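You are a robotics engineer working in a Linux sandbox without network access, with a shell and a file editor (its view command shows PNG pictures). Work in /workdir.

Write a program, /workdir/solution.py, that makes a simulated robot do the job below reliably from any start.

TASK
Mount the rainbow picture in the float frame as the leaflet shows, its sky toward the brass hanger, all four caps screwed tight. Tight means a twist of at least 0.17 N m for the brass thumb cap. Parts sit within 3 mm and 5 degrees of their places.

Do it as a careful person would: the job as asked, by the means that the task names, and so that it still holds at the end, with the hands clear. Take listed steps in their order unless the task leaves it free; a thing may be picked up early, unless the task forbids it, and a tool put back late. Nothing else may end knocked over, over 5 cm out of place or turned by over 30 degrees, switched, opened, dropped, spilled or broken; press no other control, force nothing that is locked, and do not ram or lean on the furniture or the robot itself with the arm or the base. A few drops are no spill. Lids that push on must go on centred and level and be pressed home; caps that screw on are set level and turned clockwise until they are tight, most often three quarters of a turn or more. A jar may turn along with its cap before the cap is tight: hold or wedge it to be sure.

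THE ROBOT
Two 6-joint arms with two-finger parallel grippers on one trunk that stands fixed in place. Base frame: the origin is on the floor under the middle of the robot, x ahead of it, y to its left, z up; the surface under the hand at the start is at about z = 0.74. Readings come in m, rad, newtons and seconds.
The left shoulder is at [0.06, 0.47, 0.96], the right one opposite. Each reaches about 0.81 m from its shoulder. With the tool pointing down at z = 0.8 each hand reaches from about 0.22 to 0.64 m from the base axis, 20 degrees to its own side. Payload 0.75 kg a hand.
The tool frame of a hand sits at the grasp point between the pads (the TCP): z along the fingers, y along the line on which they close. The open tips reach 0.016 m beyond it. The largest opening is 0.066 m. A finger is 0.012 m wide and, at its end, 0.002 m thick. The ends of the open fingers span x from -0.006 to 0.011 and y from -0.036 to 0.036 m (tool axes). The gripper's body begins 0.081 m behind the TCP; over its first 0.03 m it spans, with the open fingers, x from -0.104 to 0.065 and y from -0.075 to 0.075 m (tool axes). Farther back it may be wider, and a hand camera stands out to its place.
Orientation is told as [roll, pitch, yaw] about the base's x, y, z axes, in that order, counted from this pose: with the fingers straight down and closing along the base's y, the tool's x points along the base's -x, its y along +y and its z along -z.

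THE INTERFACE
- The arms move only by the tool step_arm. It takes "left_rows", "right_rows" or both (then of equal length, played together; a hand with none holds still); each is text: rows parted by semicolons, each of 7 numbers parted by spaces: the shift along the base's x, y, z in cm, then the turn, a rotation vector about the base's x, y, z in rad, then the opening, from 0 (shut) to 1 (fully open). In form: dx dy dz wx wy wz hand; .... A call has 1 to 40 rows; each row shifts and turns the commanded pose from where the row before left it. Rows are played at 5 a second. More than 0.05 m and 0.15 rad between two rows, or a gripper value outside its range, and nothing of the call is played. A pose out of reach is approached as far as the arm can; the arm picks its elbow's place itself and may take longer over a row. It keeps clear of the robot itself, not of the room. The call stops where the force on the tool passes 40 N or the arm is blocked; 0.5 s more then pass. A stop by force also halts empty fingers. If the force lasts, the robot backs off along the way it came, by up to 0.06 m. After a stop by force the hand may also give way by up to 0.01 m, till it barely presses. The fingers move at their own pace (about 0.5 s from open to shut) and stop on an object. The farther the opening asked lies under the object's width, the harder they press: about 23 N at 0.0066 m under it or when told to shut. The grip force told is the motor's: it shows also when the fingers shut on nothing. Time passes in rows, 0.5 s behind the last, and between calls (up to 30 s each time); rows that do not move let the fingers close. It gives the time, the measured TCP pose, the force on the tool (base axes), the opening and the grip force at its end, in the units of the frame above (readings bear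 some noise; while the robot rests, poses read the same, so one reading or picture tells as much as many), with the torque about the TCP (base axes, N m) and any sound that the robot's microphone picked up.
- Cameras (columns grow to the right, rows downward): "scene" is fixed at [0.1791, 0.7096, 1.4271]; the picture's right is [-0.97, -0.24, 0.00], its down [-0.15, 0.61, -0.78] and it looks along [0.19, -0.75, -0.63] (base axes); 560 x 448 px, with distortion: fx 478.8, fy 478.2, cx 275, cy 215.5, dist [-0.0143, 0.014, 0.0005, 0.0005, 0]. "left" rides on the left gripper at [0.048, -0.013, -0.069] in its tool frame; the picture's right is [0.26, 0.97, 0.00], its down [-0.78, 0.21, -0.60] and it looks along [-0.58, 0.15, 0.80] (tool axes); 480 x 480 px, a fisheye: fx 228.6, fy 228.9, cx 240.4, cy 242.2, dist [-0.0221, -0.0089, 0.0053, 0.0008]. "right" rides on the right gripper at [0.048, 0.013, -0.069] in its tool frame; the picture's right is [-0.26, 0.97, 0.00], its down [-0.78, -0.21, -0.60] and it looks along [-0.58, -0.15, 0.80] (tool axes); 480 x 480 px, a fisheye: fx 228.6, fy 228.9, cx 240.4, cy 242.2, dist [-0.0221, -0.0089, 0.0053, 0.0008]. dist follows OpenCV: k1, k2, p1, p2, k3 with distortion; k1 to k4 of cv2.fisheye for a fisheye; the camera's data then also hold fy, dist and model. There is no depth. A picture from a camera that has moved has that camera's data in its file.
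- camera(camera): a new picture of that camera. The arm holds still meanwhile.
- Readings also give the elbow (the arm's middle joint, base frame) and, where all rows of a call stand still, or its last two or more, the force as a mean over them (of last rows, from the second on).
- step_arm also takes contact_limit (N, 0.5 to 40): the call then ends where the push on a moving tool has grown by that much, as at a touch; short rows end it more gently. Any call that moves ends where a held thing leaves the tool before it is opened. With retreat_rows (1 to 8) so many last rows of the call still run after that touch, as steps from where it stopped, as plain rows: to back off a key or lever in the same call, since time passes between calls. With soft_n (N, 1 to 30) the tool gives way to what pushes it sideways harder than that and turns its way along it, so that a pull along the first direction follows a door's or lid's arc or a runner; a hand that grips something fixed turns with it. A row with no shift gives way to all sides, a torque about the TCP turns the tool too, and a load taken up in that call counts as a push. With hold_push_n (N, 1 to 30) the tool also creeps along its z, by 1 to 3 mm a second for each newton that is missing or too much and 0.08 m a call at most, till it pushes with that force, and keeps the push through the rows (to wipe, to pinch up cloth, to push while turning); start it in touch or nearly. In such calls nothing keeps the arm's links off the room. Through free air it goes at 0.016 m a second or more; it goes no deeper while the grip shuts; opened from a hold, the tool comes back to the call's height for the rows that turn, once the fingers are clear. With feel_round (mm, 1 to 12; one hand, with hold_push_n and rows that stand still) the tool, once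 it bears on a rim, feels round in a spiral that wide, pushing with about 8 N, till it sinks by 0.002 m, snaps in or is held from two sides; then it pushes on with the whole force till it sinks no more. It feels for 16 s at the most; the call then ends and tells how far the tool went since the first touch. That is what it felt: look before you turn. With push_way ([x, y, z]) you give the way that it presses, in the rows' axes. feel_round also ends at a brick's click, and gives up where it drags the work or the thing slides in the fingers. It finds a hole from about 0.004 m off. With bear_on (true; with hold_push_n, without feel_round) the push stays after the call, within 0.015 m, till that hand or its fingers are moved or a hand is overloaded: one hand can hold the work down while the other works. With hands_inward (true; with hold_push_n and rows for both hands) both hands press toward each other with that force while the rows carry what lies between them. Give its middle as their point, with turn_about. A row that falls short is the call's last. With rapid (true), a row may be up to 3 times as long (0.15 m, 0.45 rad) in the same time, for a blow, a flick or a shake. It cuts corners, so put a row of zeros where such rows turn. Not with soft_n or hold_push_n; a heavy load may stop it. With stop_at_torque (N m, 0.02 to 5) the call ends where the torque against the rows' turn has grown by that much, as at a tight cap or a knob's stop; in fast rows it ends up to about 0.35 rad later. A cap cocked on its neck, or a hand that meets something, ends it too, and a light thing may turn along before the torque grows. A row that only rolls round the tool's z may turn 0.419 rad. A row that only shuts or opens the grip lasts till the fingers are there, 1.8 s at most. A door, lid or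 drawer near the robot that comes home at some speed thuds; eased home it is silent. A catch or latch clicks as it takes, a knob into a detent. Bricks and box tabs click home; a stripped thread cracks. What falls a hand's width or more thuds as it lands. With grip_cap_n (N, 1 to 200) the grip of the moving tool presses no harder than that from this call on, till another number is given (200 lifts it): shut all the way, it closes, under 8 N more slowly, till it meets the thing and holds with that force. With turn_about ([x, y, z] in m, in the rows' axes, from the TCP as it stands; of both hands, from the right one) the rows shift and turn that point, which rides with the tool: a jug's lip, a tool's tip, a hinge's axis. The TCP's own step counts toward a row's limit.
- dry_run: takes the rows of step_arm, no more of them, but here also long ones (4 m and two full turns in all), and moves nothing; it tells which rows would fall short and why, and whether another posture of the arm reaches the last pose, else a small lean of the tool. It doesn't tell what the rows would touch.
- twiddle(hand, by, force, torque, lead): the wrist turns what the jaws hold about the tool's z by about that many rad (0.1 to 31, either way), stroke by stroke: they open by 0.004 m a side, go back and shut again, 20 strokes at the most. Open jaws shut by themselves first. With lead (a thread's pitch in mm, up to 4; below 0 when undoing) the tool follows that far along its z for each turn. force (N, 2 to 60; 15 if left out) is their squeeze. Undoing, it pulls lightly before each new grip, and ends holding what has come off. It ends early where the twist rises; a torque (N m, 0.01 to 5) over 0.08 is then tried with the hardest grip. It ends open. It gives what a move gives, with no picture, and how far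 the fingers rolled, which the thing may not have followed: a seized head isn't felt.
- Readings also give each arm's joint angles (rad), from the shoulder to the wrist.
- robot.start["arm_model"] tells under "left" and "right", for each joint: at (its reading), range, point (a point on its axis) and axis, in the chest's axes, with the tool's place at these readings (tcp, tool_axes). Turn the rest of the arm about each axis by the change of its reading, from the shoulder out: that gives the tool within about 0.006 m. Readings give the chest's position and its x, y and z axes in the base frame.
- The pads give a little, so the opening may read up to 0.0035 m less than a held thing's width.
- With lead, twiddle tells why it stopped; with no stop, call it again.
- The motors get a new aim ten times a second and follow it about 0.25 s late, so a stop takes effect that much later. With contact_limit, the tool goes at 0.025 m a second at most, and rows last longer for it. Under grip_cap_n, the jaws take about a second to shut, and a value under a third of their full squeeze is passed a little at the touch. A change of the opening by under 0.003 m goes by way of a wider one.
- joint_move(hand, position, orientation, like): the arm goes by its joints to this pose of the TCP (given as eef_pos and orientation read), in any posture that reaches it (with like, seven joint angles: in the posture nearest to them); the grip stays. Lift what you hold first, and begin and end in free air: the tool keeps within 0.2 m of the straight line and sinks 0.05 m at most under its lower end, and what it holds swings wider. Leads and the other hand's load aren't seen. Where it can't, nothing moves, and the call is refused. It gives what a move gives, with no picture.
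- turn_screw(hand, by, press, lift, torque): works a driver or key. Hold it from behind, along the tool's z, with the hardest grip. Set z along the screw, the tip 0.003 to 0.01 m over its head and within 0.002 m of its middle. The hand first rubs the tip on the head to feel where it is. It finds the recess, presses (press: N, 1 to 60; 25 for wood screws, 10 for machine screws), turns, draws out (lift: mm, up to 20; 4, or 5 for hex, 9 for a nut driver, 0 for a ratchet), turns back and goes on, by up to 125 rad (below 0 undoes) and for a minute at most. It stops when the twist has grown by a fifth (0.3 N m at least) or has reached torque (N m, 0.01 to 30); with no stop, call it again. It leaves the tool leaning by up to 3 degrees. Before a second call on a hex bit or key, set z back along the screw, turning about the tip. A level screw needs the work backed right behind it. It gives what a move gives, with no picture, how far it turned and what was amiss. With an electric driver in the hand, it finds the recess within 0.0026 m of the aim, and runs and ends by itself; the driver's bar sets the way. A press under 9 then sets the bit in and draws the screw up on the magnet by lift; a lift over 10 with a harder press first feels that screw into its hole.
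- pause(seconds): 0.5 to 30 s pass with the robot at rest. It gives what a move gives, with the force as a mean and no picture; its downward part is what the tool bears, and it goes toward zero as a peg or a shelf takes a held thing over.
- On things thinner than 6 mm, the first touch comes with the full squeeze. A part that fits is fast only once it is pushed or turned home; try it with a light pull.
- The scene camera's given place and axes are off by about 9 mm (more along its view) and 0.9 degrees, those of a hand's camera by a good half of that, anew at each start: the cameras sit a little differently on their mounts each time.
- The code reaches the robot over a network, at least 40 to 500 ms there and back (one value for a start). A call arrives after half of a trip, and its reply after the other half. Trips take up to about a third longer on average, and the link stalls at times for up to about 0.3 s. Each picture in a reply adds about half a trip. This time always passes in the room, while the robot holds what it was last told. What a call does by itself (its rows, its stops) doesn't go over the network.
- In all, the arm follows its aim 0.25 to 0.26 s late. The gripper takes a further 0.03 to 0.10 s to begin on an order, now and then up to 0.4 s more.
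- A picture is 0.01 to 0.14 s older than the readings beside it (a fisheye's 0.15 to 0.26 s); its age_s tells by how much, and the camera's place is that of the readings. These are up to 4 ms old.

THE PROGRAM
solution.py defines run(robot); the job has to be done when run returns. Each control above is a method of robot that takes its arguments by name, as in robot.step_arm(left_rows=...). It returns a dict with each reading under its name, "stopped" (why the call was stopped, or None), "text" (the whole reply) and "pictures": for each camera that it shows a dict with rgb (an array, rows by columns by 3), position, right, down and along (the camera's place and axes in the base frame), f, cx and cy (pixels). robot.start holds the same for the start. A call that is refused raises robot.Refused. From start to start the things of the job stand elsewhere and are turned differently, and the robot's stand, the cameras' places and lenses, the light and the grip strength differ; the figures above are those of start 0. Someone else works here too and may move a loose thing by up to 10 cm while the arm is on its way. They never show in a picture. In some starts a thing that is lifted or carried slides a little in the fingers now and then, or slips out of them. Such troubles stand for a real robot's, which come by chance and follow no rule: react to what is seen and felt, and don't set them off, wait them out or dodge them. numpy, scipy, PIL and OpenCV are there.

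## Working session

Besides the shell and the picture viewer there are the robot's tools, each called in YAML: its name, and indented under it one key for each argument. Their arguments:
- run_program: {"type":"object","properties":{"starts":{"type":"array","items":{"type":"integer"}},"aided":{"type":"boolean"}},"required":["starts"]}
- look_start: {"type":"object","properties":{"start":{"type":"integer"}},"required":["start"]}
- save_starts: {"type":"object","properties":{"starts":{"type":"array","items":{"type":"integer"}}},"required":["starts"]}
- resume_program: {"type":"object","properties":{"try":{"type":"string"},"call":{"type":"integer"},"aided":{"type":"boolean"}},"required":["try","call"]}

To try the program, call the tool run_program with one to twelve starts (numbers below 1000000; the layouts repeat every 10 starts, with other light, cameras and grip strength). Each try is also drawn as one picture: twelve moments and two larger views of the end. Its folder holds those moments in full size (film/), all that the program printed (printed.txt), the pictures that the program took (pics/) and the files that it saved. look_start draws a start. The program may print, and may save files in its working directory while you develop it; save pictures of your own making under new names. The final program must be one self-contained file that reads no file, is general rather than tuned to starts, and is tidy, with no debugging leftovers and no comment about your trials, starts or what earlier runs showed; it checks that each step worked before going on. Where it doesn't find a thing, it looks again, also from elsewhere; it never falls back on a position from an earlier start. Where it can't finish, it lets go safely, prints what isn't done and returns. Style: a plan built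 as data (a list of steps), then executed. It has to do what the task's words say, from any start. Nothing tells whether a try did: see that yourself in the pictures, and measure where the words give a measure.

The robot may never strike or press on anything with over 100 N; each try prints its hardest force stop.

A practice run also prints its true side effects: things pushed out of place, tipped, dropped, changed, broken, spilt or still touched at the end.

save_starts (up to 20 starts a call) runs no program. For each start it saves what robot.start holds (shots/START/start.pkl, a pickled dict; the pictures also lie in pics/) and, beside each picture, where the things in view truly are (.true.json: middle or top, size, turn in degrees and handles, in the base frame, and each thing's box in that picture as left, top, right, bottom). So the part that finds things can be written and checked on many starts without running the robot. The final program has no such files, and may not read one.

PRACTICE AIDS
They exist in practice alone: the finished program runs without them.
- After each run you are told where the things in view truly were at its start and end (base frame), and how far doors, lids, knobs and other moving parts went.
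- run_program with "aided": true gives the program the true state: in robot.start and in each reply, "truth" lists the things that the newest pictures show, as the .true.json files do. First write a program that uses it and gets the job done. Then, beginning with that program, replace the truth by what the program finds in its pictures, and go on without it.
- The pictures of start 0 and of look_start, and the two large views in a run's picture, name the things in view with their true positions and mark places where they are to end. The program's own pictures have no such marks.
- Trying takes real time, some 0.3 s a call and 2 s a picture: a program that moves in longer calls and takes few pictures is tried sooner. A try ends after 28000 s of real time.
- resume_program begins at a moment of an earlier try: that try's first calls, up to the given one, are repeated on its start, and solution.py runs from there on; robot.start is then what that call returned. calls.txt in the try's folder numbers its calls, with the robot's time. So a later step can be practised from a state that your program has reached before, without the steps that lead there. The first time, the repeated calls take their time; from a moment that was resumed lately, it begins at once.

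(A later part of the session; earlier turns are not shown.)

View /workdir/dev/a.png

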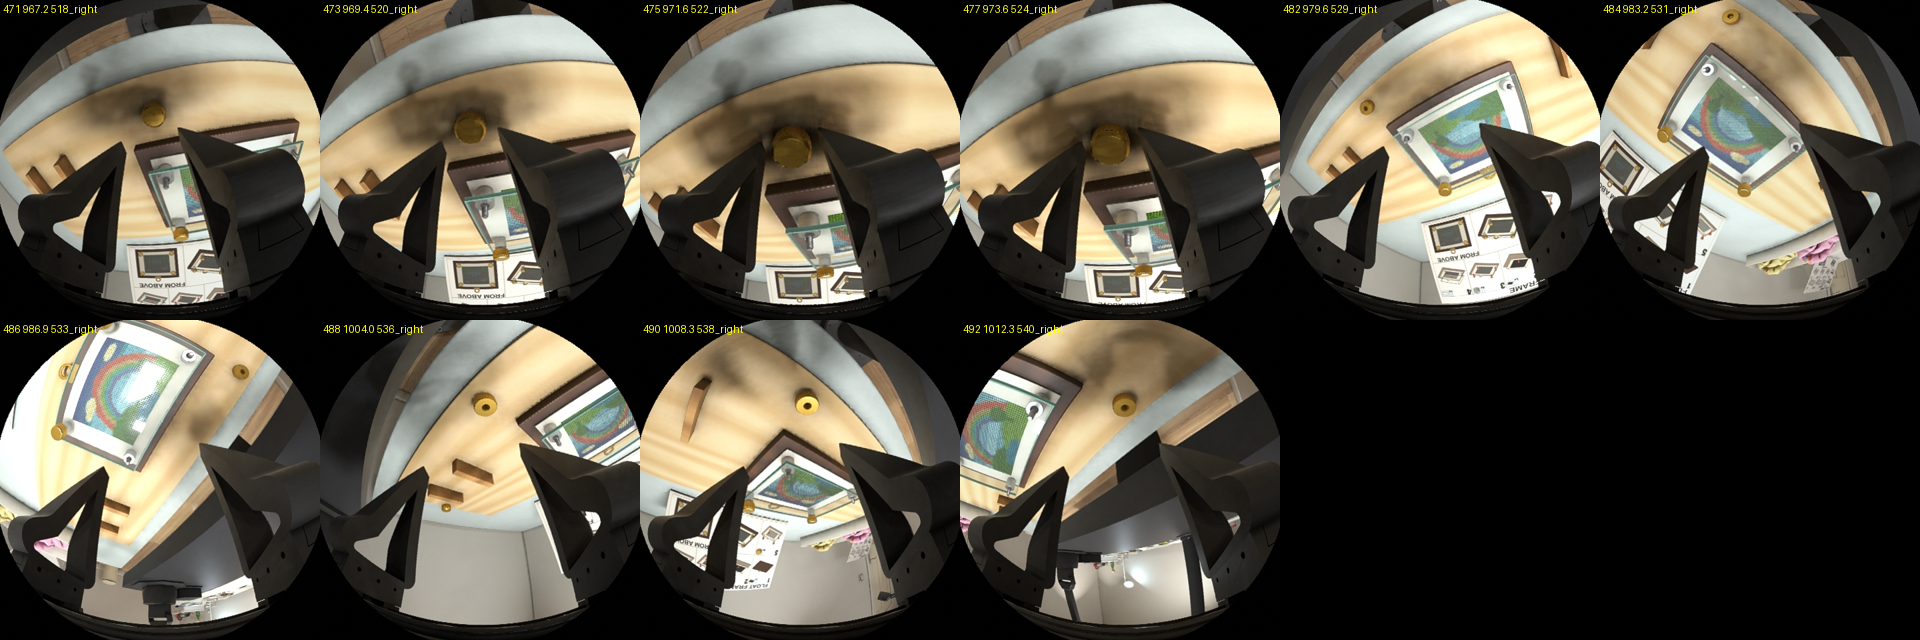

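View /workdir/dev/b.png

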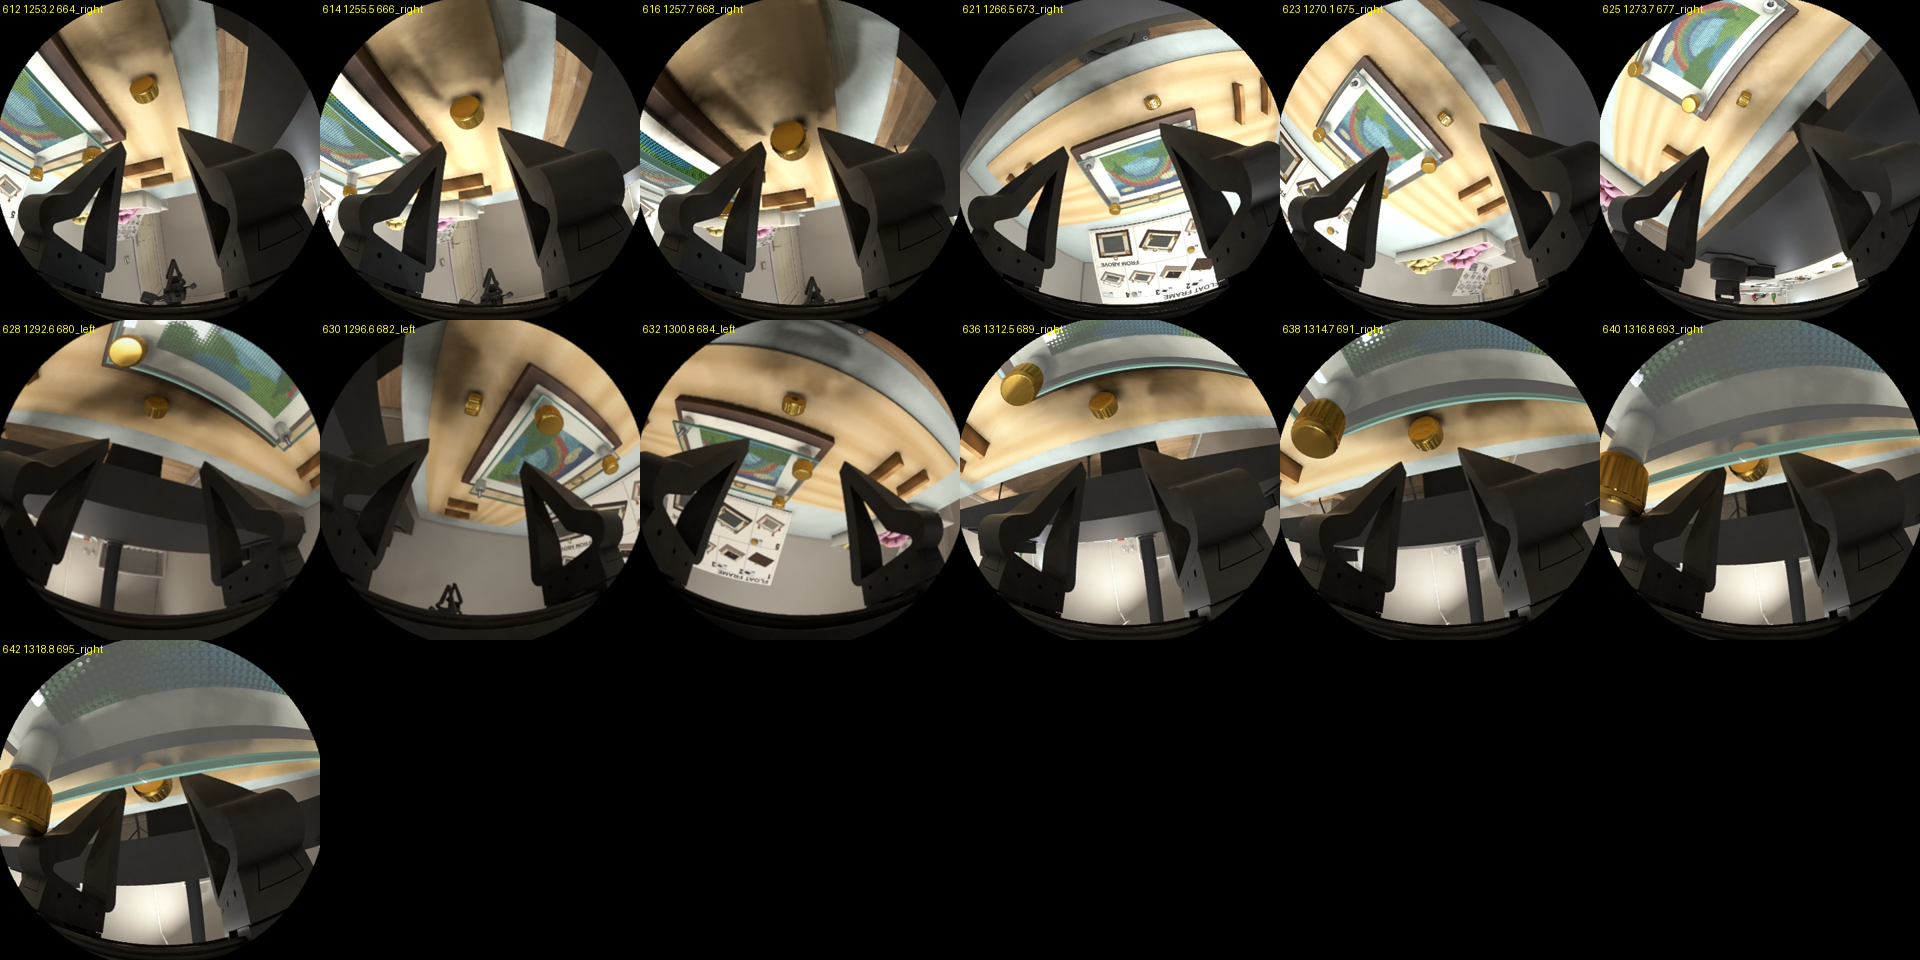

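View /workdir/dev/c.png

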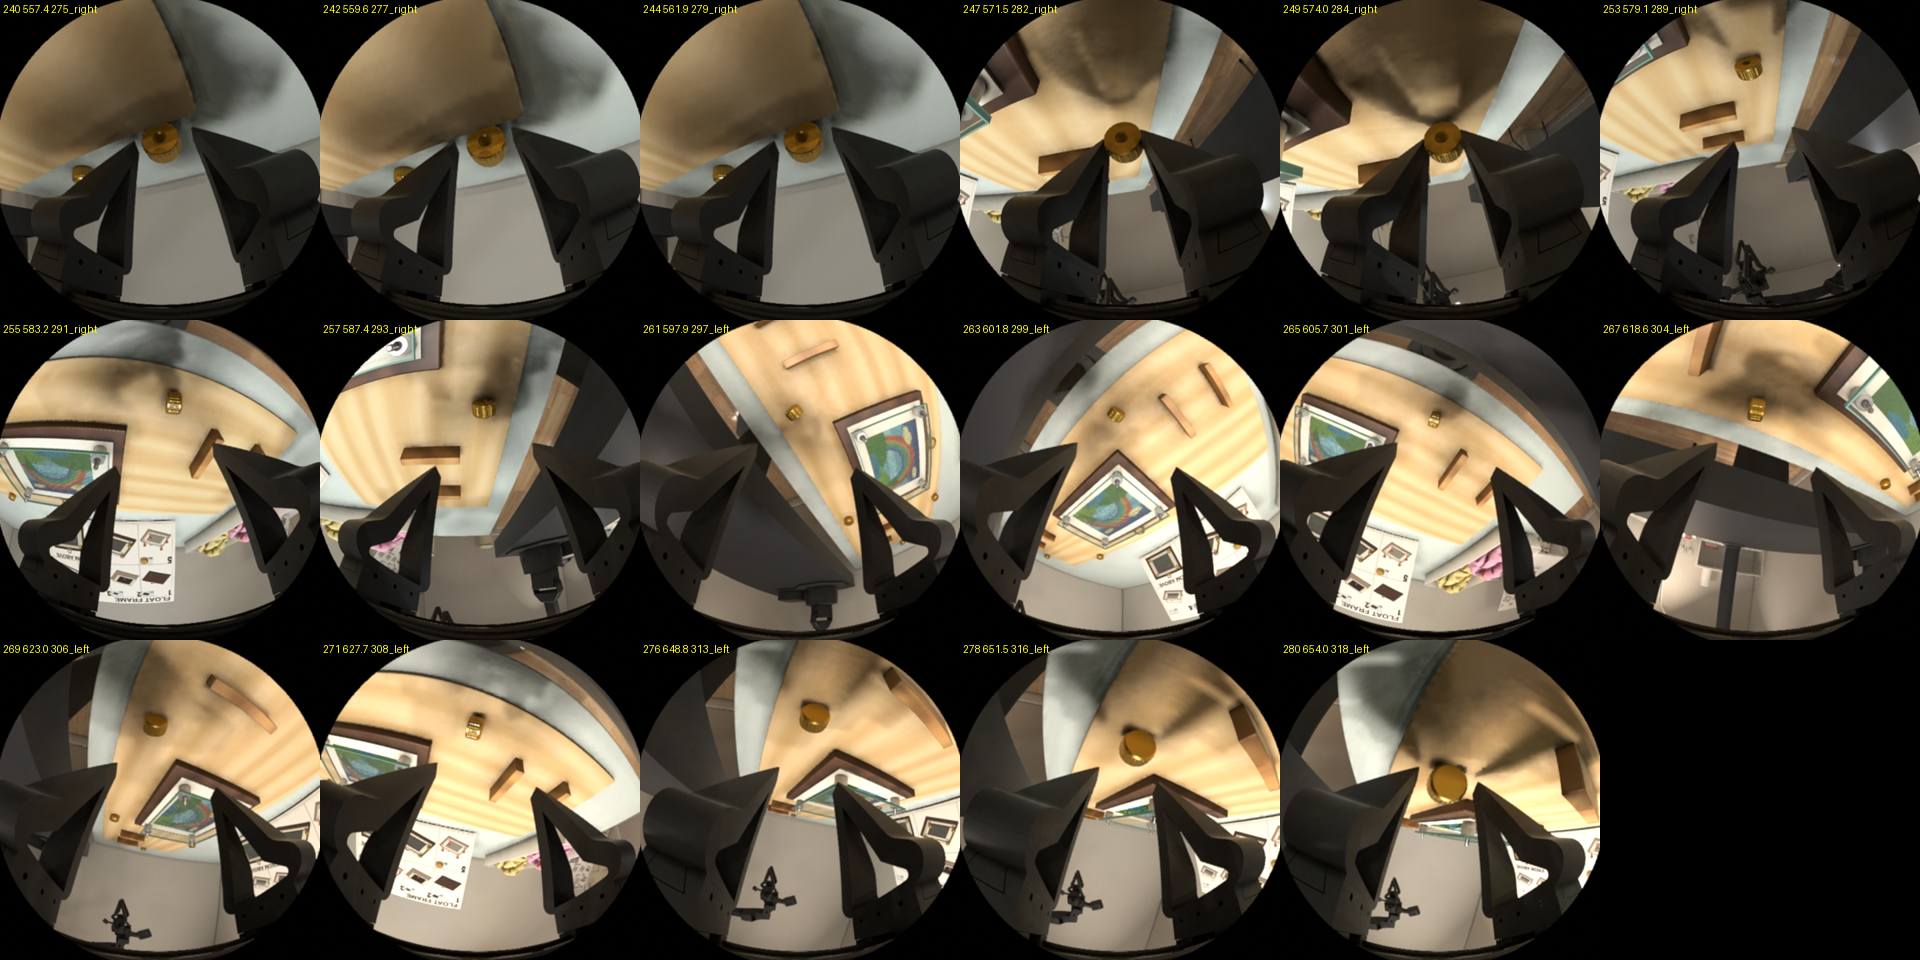

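run_program:
  starts: [3170,48211,7552,90433,1264,55715,2896,61307,4478,83029,7344,19566]

```text
start 3170: the program ran to its end; ended at 1416 s after 712 calls; force stops 0; side effects: none; picture: runs/020_start3170/film.png
truly, at the start (base frame, m): rainbow gem panel middle [0.335, 0.215, 0.776], turned -90.0 degrees; clear acrylic pane middle [0.335, -0.325, 0.775], turned -90.0 degrees; silver spacer middle [0.365, 0.343, 0.758], turned 45.0 degrees; silver spacer middle [0.578, 0.137, 0.749], turned -42.0 degrees; silver spacer middle [0.329, 0.323, 0.758], turned -176.0 degrees; silver spacer middle [0.502, 0.24, 0.758], turned -171.0 degrees; brass thumb cap middle [0.638, -0.359, 0.748], turned -149.0 degrees; brass thumb cap middle [0.582, 0.012, 0.748], turned -77.0 degrees; brass thumb cap middle [0.518, -0.214, 0.756], turned 131.0 degrees; brass thumb cap middle [0.51, -0.349, 0.756], turned 122.0 degrees; walnut frame back middle [0.417, -0.055, 0.774], turned -90.0 degrees; frame project board middle [0.395, -0.055, 0.756], turned -90.0 degrees; pink t-shirt middle [0.564, 0.485, 0.776], its own corners (two of the hem, then the upper outer ends) [[0.557, 0.549, 0.745], [0.544, 0.517, 0.746], [0.583, 0.407, 0.745], [0.532, 0.563, 0.746]], the middle of its top edge [0.596, 0.544, 0.777], 20% lying open
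truly, at the end (base frame, m): rainbow gem panel middle [0.393, -0.061, 0.766], turned -92.0 degrees; clear acrylic pane middle [0.392, -0.063, 0.787], turned -92.0 degrees; silver spacer middle [0.329, -0.145, 0.776], turned 99.0 degrees; silver spacer middle [0.455, 0.021, 0.776], turned -134.0 degrees; silver spacer middle [0.449, -0.149, 0.776], turned 94.0 degrees; silver spacer middle [0.335, 0.025, 0.776], turned -171.0 degrees; brass thumb cap middle [0.329, -0.145, 0.796], turned 10.0 degrees; brass thumb cap middle [0.455, 0.021, 0.796], turned -157.0 degrees; brass thumb cap middle [0.449, -0.149, 0.796], turned 106.0 degrees; brass thumb cap middle [0.335, 0.025, 0.796], turned 104.0 degrees; pink t-shirt middle [0.564, 0.485, 0.776], its own corners (two of the hem, then the upper outer ends) [[0.557, 0.549, 0.745], [0.544, 0.517, 0.746], [0.583, 0.407, 0.745], [0.532, 0.563, 0.746]], the middle of its top edge [0.596, 0.544, 0.777], 20% lying open; walnut frame back middle [0.404, -0.063, 0.774], turned -92.0 degrees; white washing basket middle [0.665, 0.49, 0.77], turned -90.0 degrees; frame project board middle [0.395, -0.055, 0.756], turned -90.0 degrees
The picture is mounted.

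start 48211: the program ran to its end; ended at 1452 s after 722 calls; force stops 0; side effects: none; picture: runs/020_start48211/film.png
truly, at the start (base frame, m): rainbow gem panel middle [0.385, 0.165, 0.776], turned -90.0 degrees; clear acrylic pane middle [0.385, -0.375, 0.775], turned -90.0 degrees; silver spacer middle [0.531, 0.279, 0.758], turned 69.0 degrees; silver spacer middle [0.294, 0.132, 0.758], turned 33.0 degrees; silver spacer middle [0.441, 0.039, 0.758], turned 43.0 degrees; silver spacer middle [0.583, 0.108, 0.758], turned 76.0 degrees; brass thumb cap middle [0.295, -0.068, 0.756], turned -75.0 degrees; brass thumb cap middle [0.619, -0.219, 0.748], turned -103.0 degrees; brass thumb cap middle [0.532, -0.27, 0.756], turned -45.0 degrees; brass thumb cap middle [0.492, -0.372, 0.756], turned -10.0 degrees; walnut frame back middle [0.467, -0.105, 0.774], turned -90.0 degrees; frame project board middle [0.445, -0.105, 0.756], turned -90.0 degrees; float frame leaflet middle [0.759, -0.086, 0.873], turned -94.0 degrees
truly, at the end (base frame, m): rainbow gem panel middle [0.451, -0.111, 0.766], turned -91.0 degrees; clear acrylic pane middle [0.451, -0.112, 0.787], turned -91.0 degrees; silver spacer middle [0.393, -0.025, 0.776], turned 55.0 degrees; silver spacer middle [0.51, -0.198, 0.776], turned -138.0 degrees; silver spacer middle [0.39, -0.196, 0.776], turned 154.0 degrees; silver spacer middle [0.512, -0.028, 0.776], turned 116.0 degrees; brass thumb cap middle [0.39, -0.196, 0.796], turned -89.0 degrees; brass thumb cap middle [0.513, -0.028, 0.796], turned -97.0 degrees; brass thumb cap middle [0.51, -0.198, 0.796], turned -56.0 degrees; brass thumb cap middle [0.393, -0.026, 0.796], turned -21.0 degrees; pink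 t-shirt middle [0.614, 0.435, 0.776], its own corners (two of the hem, then the upper outer ends) [[0.607, 0.499, 0.745], [0.594, 0.467, 0.746], [0.633, 0.357, 0.745], [0.582, 0.513, 0.746]], the middle of its top edge [0.646, 0.494, 0.777], 20% lying open; walnut frame back middle [0.463, -0.112, 0.774], turned -91.0 degrees; frame project board middle [0.446, -0.104, 0.756], turned -90.0 degrees; white washing basket middle [0.715, 0.44, 0.77], turned -90.0 degrees
The picture is mounted.

start 7552: the program ran to its end; ended at 1429 s after 631 calls; force stops 0; side effects: none; picture: runs/020_start7552/film.png
truly, at the start (base frame, m): rainbow gem panel middle [0.335, 0.215, 0.776], turned -90.0 degrees; clear acrylic pane middle [0.335, -0.325, 0.775], turned -90.0 degrees; silver spacer middle [0.573, 0.183, 0.749], turned 45.0 degrees; silver spacer middle [0.272, 0.084, 0.758], turned -119.0 degrees; silver spacer middle [0.425, 0.23, 0.758], turned 121.0 degrees; silver spacer middle [0.262, -0.105, 0.758], turned -35.0 degrees; brass thumb cap middle [0.543, -0.261, 0.756], turned -19.0 degrees; brass thumb cap middle [0.527, -0.47, 0.752], turned -178.0 degrees; brass thumb cap middle [0.264, -0.179, 0.756], turned 9.0 degrees; brass thumb cap middle [0.429, -0.489, 0.748], turned 33.0 degrees; walnut frame back middle [0.417, -0.055, 0.774], turned -90.0 degrees; frame project board middle [0.395, -0.055, 0.756], turned -90.0 degrees
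truly, at the end (base frame, m): rainbow gem panel middle [0.399, -0.057, 0.766], turned -91.0 degrees; clear acrylic pane middle [0.398, -0.057, 0.787], turned -91.0 degrees; silver spacer middle [0.46, 0.027, 0.776], turned -46.0 degrees; silver spacer middle [0.458, -0.143, 0.776], turned -27.0 degrees; silver spacer middle [0.34, 0.029, 0.776], turned 120.0 degrees; silver spacer middle [0.338, -0.141, 0.776], turned -34.0 degrees; brass thumb cap middle [0.458, -0.143, 0.796], turned -80.0 degrees; brass thumb cap middle [0.46, 0.027, 0.796], turned -158.0 degrees; brass thumb cap middle [0.34, 0.028, 0.796], turned -11.0 degrees; brass thumb cap middle [0.338, -0.142, 0.796], turned -79.0 degrees; pink t-shirt middle [0.564, 0.485, 0.776], its own corners (two of the hem, then the upper outer ends) [[0.557, 0.549, 0.745], [0.544, 0.517, 0.746], [0.583, 0.407, 0.745], [0.532, 0.563, 0.746]], the middle of its top edge [0.596, 0.544, 0.777], 20% lying open; walnut frame back middle [0.411, -0.058, 0.774], turned -91.0 degrees; frame project board middle [0.395, -0.055, 0.756], turned -90.0 degrees; white washing basket middle [0.665, 0.49, 0.77], turned -90.0 degrees
The picture is mounted.

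start 90433: the program ran to its end; ended at 1506 s after 674 calls; force stops 0; side effects: none; picture: runs/020_start90433/film.png
truly, at the start (base frame, m): rainbow gem panel middle [0.385, 0.115, 0.776], turned -90.0 degrees; clear acrylic pane middle [0.385, -0.425, 0.775], turned -90.0 degrees; silver spacer middle [0.315, -0.019, 0.758], turned -101.0 degrees; silver spacer middle [0.626, 0.073, 0.749], turned 128.0 degrees; silver spacer middle [0.324, -0.102, 0.758], turned -130.0 degrees; silver spacer middle [0.288, 0.072, 0.758], turned 83.0 degrees; brass thumb cap middle [0.502, -0.31, 0.756], turned -79.0 degrees; brass thumb cap middle [0.618, -0.274, 0.748], turned -167.0 degrees; brass thumb cap middle [0.501, -0.368, 0.756], turned 4.0 degrees; brass thumb cap middle [0.456, -0.3, 0.756], turned 6.0 degrees; walnut frame back middle [0.467, -0.155, 0.774], turned -90.0 degrees; frame project board middle [0.445, -0.155, 0.756], turned -90.0 degrees
truly, at the end (base frame, m): rainbow gem panel middle [0.45, -0.157, 0.766], turned -91.0 degrees; clear acrylic pane middle [0.451, -0.159, 0.787], turned -91.0 degrees; silver spacer middle [0.508, -0.245, 0.776], turned -114.0 degrees; silver spacer middle [0.392, -0.072, 0.776], turned 59.0 degrees; silver spacer middle [0.388, -0.242, 0.776], turned -127.0 degrees; silver spacer middle [0.512, -0.075, 0.776], turned 1.0 degrees; brass thumb cap middle [0.508, -0.245, 0.796], turned -150.0 degrees; brass thumb cap middle [0.512, -0.075, 0.796], turned -174.0 degrees; brass thumb cap middle [0.392, -0.072, 0.796], turned -12.0 degrees; brass thumb cap middle [0.388, -0.242, 0.796], turned -82.0 degrees; walnut frame back middle [0.462, -0.159, 0.774], turned -91.0 degrees; pink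 t-shirt middle [0.614, 0.385, 0.776], its own corners (two of the hem, then the upper outer ends) [[0.607, 0.449, 0.745], [0.594, 0.417, 0.746], [0.633, 0.307, 0.745], [0.582, 0.463, 0.746]], the middle of its top edge [0.646, 0.444, 0.777], 20% lying open; frame project board middle [0.445, -0.155, 0.756], turned -90.0 degrees; white washing basket middle [0.715, 0.39, 0.77], turned -90.0 degrees
The picture is mounted.

start 1264: the program ran to its end; ended at 1671 s after 820 calls; force stops 0; side effects: none; picture: runs/020_start1264/film.png
truly, at the start (base frame, m): rainbow gem panel middle [0.435, 0.165, 0.776], turned -90.0 degrees; clear acrylic pane middle [0.435, -0.375, 0.775], turned -90.0 degrees; silver spacer middle [0.675, 0.216, 0.748], turned -79.0 degrees; silver spacer middle [0.636, 0.101, 0.758], turned 81.0 degrees; silver spacer middle [0.691, -0.169, 0.748], turned -89.0 degrees; silver spacer middle [0.349, 0.193, 0.758], turned -8.0 degrees; brass thumb cap middle [0.616, -0.382, 0.756], turned -53.0 degrees; brass thumb cap middle [0.362, -0.13, 0.756], turned 175.0 degrees; brass thumb cap middle [0.53, -0.436, 0.756], turned 124.0 degrees; brass thumb cap middle [0.614, -0.435, 0.756], turned -131.0 degrees; walnut frame back middle [0.517, -0.105, 0.774], turned -90.0 degrees; frame project board middle [0.495, -0.105, 0.756], turned -90.0 degrees
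truly, at the end (base frame, m): rainbow gem panel middle [0.499, -0.105, 0.766], turned -89.0 degrees; clear acrylic pane middle [0.499, -0.107, 0.787], turned -89.0 degrees; silver spacer middle [0.559, -0.021, 0.776], turned 4.0 degrees; silver spacer middle [0.438, -0.022, 0.776], turned 170.0 degrees; silver spacer middle [0.441, -0.191, 0.776], turned 104.0 degrees; silver spacer middle [0.561, -0.19, 0.776], turned -106.0 degrees; brass thumb cap middle [0.559, -0.021, 0.796], turned 48.0 degrees; brass thumb cap middle [0.441, -0.192, 0.796], turned 154.0 degrees; brass thumb cap middle [0.439, -0.022, 0.796], turned -98.0 degrees; brass thumb cap middle [0.561, -0.191, 0.796], turned -113.0 degrees; pink t-shirt middle [0.664, 0.435, 0.776], its own corners (two of the hem, then the upper outer ends) [[0.657, 0.499, 0.745], [0.644, 0.467, 0.746], [0.683, 0.357, 0.745], [0.632, 0.513, 0.746]], the middle of its top edge [0.696, 0.494, 0.777], 20% lying open; walnut frame back middle [0.512, -0.106, 0.774], turned -89.0 degrees; frame project board middle [0.496, -0.104, 0.756], turned -90.0 degrees
While trying to put on the bottom left spacer: the left arm was held up or lost its load.
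The picture is mounted.

start 55715: the program ran to its end; ended at 1507 s after 706 calls; force stops 0; side effects: none; picture: runs/020_start55715/film.png
truly, at the start (base frame, m): rainbow gem panel middle [0.385, 0.215, 0.776], turned -90.0 degrees; clear acrylic pane middle [0.385, -0.325, 0.775], turned -90.0 degrees; silver spacer middle [0.584, 0.367, 0.748], turned -179.0 degrees; silver spacer middle [0.644, 0.182, 0.749], turned 124.0 degrees; silver spacer middle [0.603, 0.305, 0.758], turned 30.0 degrees; silver spacer middle [0.387, 0.33, 0.758], turned 49.0 degrees; brass thumb cap middle [0.292, -0.253, 0.756], turned 24.0 degrees; brass thumb cap middle [0.515, -0.382, 0.756], turned 157.0 degrees; brass thumb cap middle [0.446, -0.447, 0.756], turned -162.0 degrees; brass thumb cap middle [0.512, -0.201, 0.756], turned -17.0 degrees; walnut frame back middle [0.467, -0.055, 0.774], turned -90.0 degrees; frame project board middle [0.445, -0.055, 0.756], turned -90.0 degrees
truly, at the end (base frame, m): rainbow gem panel middle [0.451, -0.055, 0.766], turned -92.0 degrees; clear acrylic pane middle [0.451, -0.056, 0.787], turned -91.0 degrees; silver spacer middle [0.39, -0.139, 0.776], turned -61.0 degrees; silver spacer middle [0.395, 0.031, 0.776], turned -71.0 degrees; silver spacer middle [0.509, -0.142, 0.776], turned -41.0 degrees; brass thumb cap middle [0.509, -0.143, 0.796], turned -5.0 degrees; brass thumb cap middle [0.394, 0.031, 0.796], turned -36.0 degrees; brass thumb cap middle [0.389, -0.139, 0.796], turned 108.0 degrees; pink t-shirt middle [0.614, 0.485, 0.776], its own corners (two of the hem, then the upper outer ends) [[0.607, 0.549, 0.745], [0.594, 0.517, 0.746], [0.632, 0.407, 0.745], [0.582, 0.563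, 0.746]], the middle of its top edge [0.646, 0.545, 0.777], 20% lying open; walnut frame back middle [0.464, -0.056, 0.774], turned -92.0 degrees; frame project board middle [0.446, -0.055, 0.756], turned -90.0 degrees
The picture is mounted.

start 2896: the program ran to its end; ended at 1496 s after 743 calls; force stops 0; side effects: none; picture: runs/020_start2896/film.png
truly, at the start (base frame, m): rainbow gem panel middle [0.335, 0.215, 0.776], turned -90.0 degrees; clear acrylic pane middle [0.335, -0.325, 0.775], turned -90.0 degrees; silver spacer middle [0.276, 0.043, 0.758], turned 91.0 degrees; silver spacer middle [0.576, 0.326, 0.748], turned -93.0 degrees; silver spacer middle [0.576, 0.195, 0.748], turned -87.0 degrees; silver spacer middle [0.437, 0.129, 0.758], turned -66.0 degrees; brass thumb cap middle [0.273, -0.078, 0.756], turned -7.0 degrees; brass thumb cap middle [0.309, -0.205, 0.756], turned -14.0 degrees; brass thumb cap middle [0.549, -0.265, 0.756], turned -123.0 degrees; brass thumb cap middle [0.464, -0.312, 0.756], turned 170.0 degrees; walnut frame back middle [0.417, -0.055, 0.774], turned -90.0 degrees; frame project board middle [0.395, -0.055, 0.756], turned -90.0 degrees; float frame leaflet middle [0.726, -0.167, 0.873], turned -83.0 degrees
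truly, at the end (base frame, m): rainbow gem panel middle [0.396, -0.058, 0.766], turned -90.0 degrees; clear acrylic pane middle [0.395, -0.059, 0.787], turned -90.0 degrees; silver spacer middle [0.456, -0.144, 0.776], turned 91.0 degrees; silver spacer middle [0.336, -0.144, 0.776], turned 28.0 degrees; silver spacer middle [0.455, 0.026, 0.776], turned -32.0 degrees; silver spacer middle [0.334, 0.026, 0.776], turned -67.0 degrees; brass thumb cap middle [0.455, 0.027, 0.796], turned -24.0 degrees; brass thumb cap middle [0.456, -0.143, 0.796], turned -40.0 degrees; brass thumb cap middle [0.336, -0.144, 0.796], turned 169.0 degrees; brass thumb cap middle [0.335, 0.026, 0.796], turned 97.0 degrees; pink t-shirt middle [0.564, 0.485, 0.776], its own corners (two of the hem, then the upper outer ends) [[0.557, 0.549, 0.745], [0.544, 0.517, 0.746], [0.583, 0.407, 0.745], [0.532, 0.563, 0.746]], the middle of its top edge [0.596, 0.544, 0.777], 20% lying open; walnut frame back middle [0.407, -0.058, 0.774], turned -90.0 degrees; frame project board middle [0.395, -0.055, 0.756], turned -90.0 degrees; white washing basket middle [0.665, 0.49, 0.77], turned -90.0 degrees
The picture is mounted.

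start 61307: the program ran to its end; ended at 1813 s after 868 calls; force stops 0; side effects: none; picture: runs/020_start61307/film.png
truly, at the start (base frame, m): rainbow gem panel middle [0.335, 0.215, 0.776], turned -90.0 degrees; clear acrylic pane middle [0.335, -0.325, 0.775], turned -90.0 degrees; silver spacer middle [0.524, 0.338, 0.758], turned -41.0 degrees; silver spacer middle [0.518, 0.209, 0.758], turned -108.0 degrees; silver spacer middle [0.57, 0.257, 0.749], turned -122.0 degrees; silver spacer middle [0.438, 0.288, 0.758], turned 146.0 degrees; brass thumb cap middle [0.486, -0.199, 0.756], turned 100.0 degrees; brass thumb cap middle [0.439, -0.328, 0.756], turned -86.0 degrees; brass thumb cap middle [0.457, -0.45, 0.756], turned 121.0 degrees; brass thumb cap middle [0.538, -0.315, 0.756], turned -156.0 degrees; walnut frame back middle [0.417, -0.055, 0.774], turned -90.0 degrees; frame project board middle [0.395, -0.055, 0.756], turned -90.0 degrees; float frame leaflet middle [0.718, -0.028, 0.873], turned -99.0 degrees
truly, at the end (base frame, m): rainbow gem panel middle [0.385, -0.072, 0.766], turned -91.0 degrees; clear acrylic pane middle [0.384, -0.073, 0.787], turned -91.0 degrees; silver spacer middle [0.442, -0.16, 0.776], turned -163.0 degrees; silver spacer middle [0.323, -0.157, 0.776], turned -61.0 degrees; silver spacer middle [0.446, 0.01, 0.776], turned 175.0 degrees; silver spacer middle [0.326, 0.013, 0.776], turned 145.0 degrees; brass thumb cap middle [0.442, -0.159, 0.796], turned 9.0 degrees; brass thumb cap middle [0.326, 0.013, 0.796], turned -107.0 degrees; brass thumb cap middle [0.323, -0.157, 0.796], turned -106.0 degrees; brass thumb cap middle [0.446, 0.011, 0.796], turned -47.0 degrees; pink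 t-shirt middle [0.564, 0.485, 0.776], its own corners (two of the hem, then the upper outer ends) [[0.557, 0.549, 0.745], [0.544, 0.517, 0.746], [0.582, 0.407, 0.745], [0.532, 0.563, 0.746]], the middle of its top edge [0.596, 0.545, 0.777], 20% lying open; walnut frame back middle [0.396, -0.073, 0.774], turned -91.0 degrees; frame project board middle [0.396, -0.055, 0.756], turned -90.0 degrees; white washing basket middle [0.665, 0.49, 0.77], turned -90.0 degrees
While trying to screw on the bottom right cap: the right arm was held up or lost its load.
While trying to screw on the bottom right cap: a cap did not stay where it was put.
While trying to screw on the bottom right cap: the cap would not go on its stud.
The picture is mounted.

start 4478: the program ran to its end; ended at 1563 s after 789 calls; force stops 0; side effects: none; picture: runs/020_start4478/film.png
truly, at the start (base frame, m): rainbow gem panel middle [0.435, 0.215, 0.776], turned -90.0 degrees; clear acrylic pane middle [0.435, -0.325, 0.775], turned -90.0 degrees; silver spacer middle [0.536, 0.315, 0.758], turned -100.0 degrees; silver spacer middle [0.594, 0.103, 0.758], turned -102.0 degrees; silver spacer middle [0.468, 0.366, 0.748], turned 0.0 degrees; silver spacer middle [0.355, -0.008, 0.758], turned 126.0 degrees; brass thumb cap middle [0.532, -0.199, 0.756], turned 146.0 degrees; brass thumb cap middle [0.547, -0.274, 0.756], turned -117.0 degrees; brass thumb cap middle [0.538, -0.345, 0.756], turned 18.0 degrees; brass thumb cap middle [0.671, -0.149, 0.748], turned 100.0 degrees; walnut frame back middle [0.517, -0.055, 0.774], turned -90.0 degrees; frame project board middle [0.495, -0.055, 0.756], turned -90.0 degrees
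truly, at the end (base frame, m): rainbow gem panel middle [0.498, -0.055, 0.766], turned -92.0 degrees; clear acrylic pane middle [0.498, -0.056, 0.787], turned -92.0 degrees; silver spacer middle [0.441, 0.031, 0.776], turned -22.0 degrees; silver spacer middle [0.561, 0.027, 0.776], turned -115.0 degrees; silver spacer middle [0.436, -0.14, 0.776], turned 114.0 degrees; brass thumb cap middle [0.441, 0.03, 0.796], turned 105.0 degrees; brass thumb cap middle [0.556, -0.143, 0.796], turned -28.0 degrees; brass thumb cap middle [0.436, -0.14, 0.796], turned -1.0 degrees; brass thumb cap middle [0.561, 0.027, 0.796], turned 80.0 degrees; pink t-shirt middle [0.664, 0.485, 0.776], its own corners (two of the hem, then the upper outer ends) [[0.657, 0.549, 0.745], [0.644, 0.517, 0.746], [0.683, 0.407, 0.745], [0.632, 0.563, 0.746]], the middle of its top edge [0.696, 0.544, 0.777], 20% lying open; walnut frame back middle [0.51, -0.057, 0.774], turned -92.0 degrees; frame project board middle [0.496, -0.055, 0.756], turned -90.0 degrees
The picture is mounted.

start 83029: the program ran to its end; ended at 1485 s after 719 calls; force stops 0; side effects: none; picture: runs/020_start83029/film.png
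truly, at the start (base frame, m): rainbow gem panel middle [0.335, 0.215, 0.776], turned -90.0 degrees; clear acrylic pane middle [0.335, -0.325, 0.775], turned -90.0 degrees; silver spacer middle [0.546, 0.13, 0.758], turned 84.0 degrees; silver spacer middle [0.488, 0.195, 0.758], turned -134.0 degrees; silver spacer middle [0.578, 0.284, 0.748], turned 92.0 degrees; silver spacer middle [0.393, 0.102, 0.758], turned -61.0 degrees; brass thumb cap middle [0.277, -0.137, 0.756], turned -129.0 degrees; brass thumb cap middle [0.264, -0.067, 0.756], turned -21.0 degrees; brass thumb cap middle [0.286, -0.184, 0.756], turned -66.0 degrees; brass thumb cap middle [0.379, -0.445, 0.756], turned -34.0 degrees; walnut frame back middle [0.417, -0.055, 0.774], turned -90.0 degrees; frame project board middle [0.395, -0.055, 0.756], turned -90.0 degrees; float frame leaflet middle [0.726, -0.117, 0.873], turned -95.0 degrees
truly, at the end (base frame, m): rainbow gem panel middle [0.395, -0.058, 0.766], turned -91.0 degrees; clear acrylic pane middle [0.395, -0.058, 0.787], turned -91.0 degrees; silver spacer middle [0.337, 0.029, 0.776], turned -135.0 degrees; silver spacer middle [0.333, -0.141, 0.776], turned -109.0 degrees; brass thumb cap middle [0.453, -0.143, 0.796], turned -149.0 degrees; brass thumb cap middle [0.333, -0.141, 0.796], turned -81.0 degrees; brass thumb cap middle [0.337, 0.029, 0.796], turned -123.0 degrees; pink t-shirt middle [0.564, 0.485, 0.776], its own corners (two of the hem, then the upper outer ends) [[0.557, 0.549, 0.745], [0.544, 0.517, 0.746], [0.582, 0.407, 0.745], [0.532, 0.563, 0.746]], the middle of its top edge [0.596, 0.545, 0.777], 20% lying open; walnut frame back middle [0.407, -0.057, 0.774], turned -91.0 degrees; frame project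 board middle [0.395, -0.055, 0.756], turned -90.0 degrees; white washing basket middle [0.665, 0.49, 0.77], turned -90.0 degrees
While trying to screw on the bottom left cap: a cap was no longer in its place.
The picture is mounted.

start 7344: the program ran to its end; ended at 1558 s after 812 calls; force stops 0; side effects: none; picture: runs/020_start7344/film.png
truly, at the start (base frame, m): rainbow gem panel middle [0.435, 0.165, 0.776], turned -90.0 degrees; clear acrylic pane middle [0.435, -0.375, 0.775], turned -90.0 degrees; silver spacer middle [0.675, 0.216, 0.748], turned -79.0 degrees; silver spacer middle [0.636, 0.101, 0.758], turned 81.0 degrees; silver spacer middle [0.691, -0.169, 0.748], turned -89.0 degrees; silver spacer middle [0.349, 0.193, 0.758], turned -8.0 degrees; brass thumb cap middle [0.616, -0.382, 0.756], turned -53.0 degrees; brass thumb cap middle [0.362, -0.13, 0.756], turned 175.0 degrees; brass thumb cap middle [0.53, -0.436, 0.756], turned 124.0 degrees; brass thumb cap middle [0.614, -0.435, 0.756], turned -131.0 degrees; walnut frame back middle [0.517, -0.105, 0.774], turned -90.0 degrees; frame project board middle [0.495, -0.105, 0.756], turned -90.0 degrees
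truly, at the end (base frame, m): rainbow gem panel middle [0.488, -0.114, 0.766], turned -87.0 degrees; clear acrylic pane middle [0.487, -0.115, 0.787], turned -87.0 degrees; silver spacer middle [0.551, -0.196, 0.776], turned -67.0 degrees; silver spacer middle [0.543, -0.026, 0.776], turned 90.0 degrees; silver spacer middle [0.432, -0.202, 0.776], turned 125.0 degrees; silver spacer middle [0.423, -0.032, 0.776], turned 82.0 degrees; brass thumb cap middle [0.543, -0.027, 0.796], turned 42.0 degrees; brass thumb cap middle [0.424, -0.032, 0.796], turned -3.0 degrees; brass thumb cap middle [0.551, -0.196, 0.796], turned -115.0 degrees; brass thumb cap middle [0.431, -0.202, 0.796], turned -148.0 degrees; walnut frame back middle [0.499, -0.114, 0.774], turned -87.0 degrees; pink t-shirt middle [0.664, 0.435, 0.776], its own corners (two of the hem, then the upper outer ends) [[0.657, 0.499, 0.745], [0.644, 0.467, 0.746], [0.683, 0.357, 0.745], [0.632, 0.513, 0.746]], the middle of its top edge [0.696, 0.494, 0.777], 20% lying open; frame project board middle [0.495, -0.105, 0.756], turned -90.0 degrees
The picture is mounted.

start 19566: the program ran to its end; ended at 1534 s after 758 calls; force stops 0; side effects: none; picture: runs/020_start19566/film.png
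truly, at the start (base frame, m): rainbow gem panel middle [0.335, 0.215, 0.776], turned -90.0 degrees; clear acrylic pane middle [0.335, -0.325, 0.775], turned -90.0 degrees; silver spacer middle [0.276, 0.043, 0.758], turned 91.0 degrees; silver spacer middle [0.576, 0.326, 0.748], turned -93.0 degrees; silver spacer middle [0.576, 0.195, 0.748], turned -87.0 degrees; silver spacer middle [0.437, 0.129, 0.758], turned -66.0 degrees; brass thumb cap middle [0.273, -0.078, 0.756], turned -7.0 degrees; brass thumb cap middle [0.309, -0.205, 0.756], turned -14.0 degrees; brass thumb cap middle [0.549, -0.265, 0.756], turned -123.0 degrees; brass thumb cap middle [0.464, -0.312, 0.756], turned 170.0 degrees; walnut frame back middle [0.417, -0.055, 0.774], turned -90.0 degrees; frame project board middle [0.395, -0.055, 0.756], turned -90.0 degrees; pink t-shirt middle [0.564, 0.485, 0.776], its own corners (two of the hem, then the upper outer ends) [[0.557, 0.549, 0.745], [0.544, 0.517, 0.746], [0.583, 0.407, 0.745], [0.532, 0.563, 0.746]], the middle of its top edge [0.596, 0.544, 0.777], 20% lying open
truly, at the end (base frame, m): rainbow gem panel middle [0.401, -0.052, 0.766], turned -94.0 degrees; clear acrylic pane middle [0.4, -0.054, 0.787], turned -93.0 degrees; silver spacer middle [0.455, -0.142, 0.776], turned 87.0 degrees; silver spacer middle [0.465, 0.028, 0.776], turned -37.0 degrees; silver spacer middle [0.335, -0.135, 0.776], turned 24.0 degrees; silver spacer middle [0.346, 0.035, 0.776], turned -70.0 degrees; brass thumb cap middle [0.466, 0.028, 0.796], turned 39.0 degrees; brass thumb cap middle [0.335, -0.134, 0.796], turned -51.0 degrees; brass thumb cap middle [0.455, -0.142, 0.796], turned 169.0 degrees; brass thumb cap middle [0.346, 0.035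, 0.796], turned 151.0 degrees; pink t-shirt middle [0.564, 0.485, 0.776], its own corners (two of the hem, then the upper outer ends) [[0.557, 0.549, 0.745], [0.544, 0.517, 0.746], [0.583, 0.407, 0.745], [0.532, 0.563, 0.746]], the middle of its top edge [0.596, 0.544, 0.777], 20% lying open; walnut frame back middle [0.412, -0.054, 0.774], turned -94.0 degrees; frame project board middle [0.396, -0.055, 0.756], turned -90.0 degrees; white washing basket middle [0.665, 0.49, 0.77], turned -90.0 degrees
While trying to screw on the top left cap: the cap would not go on its stud.
The picture is mounted.
```

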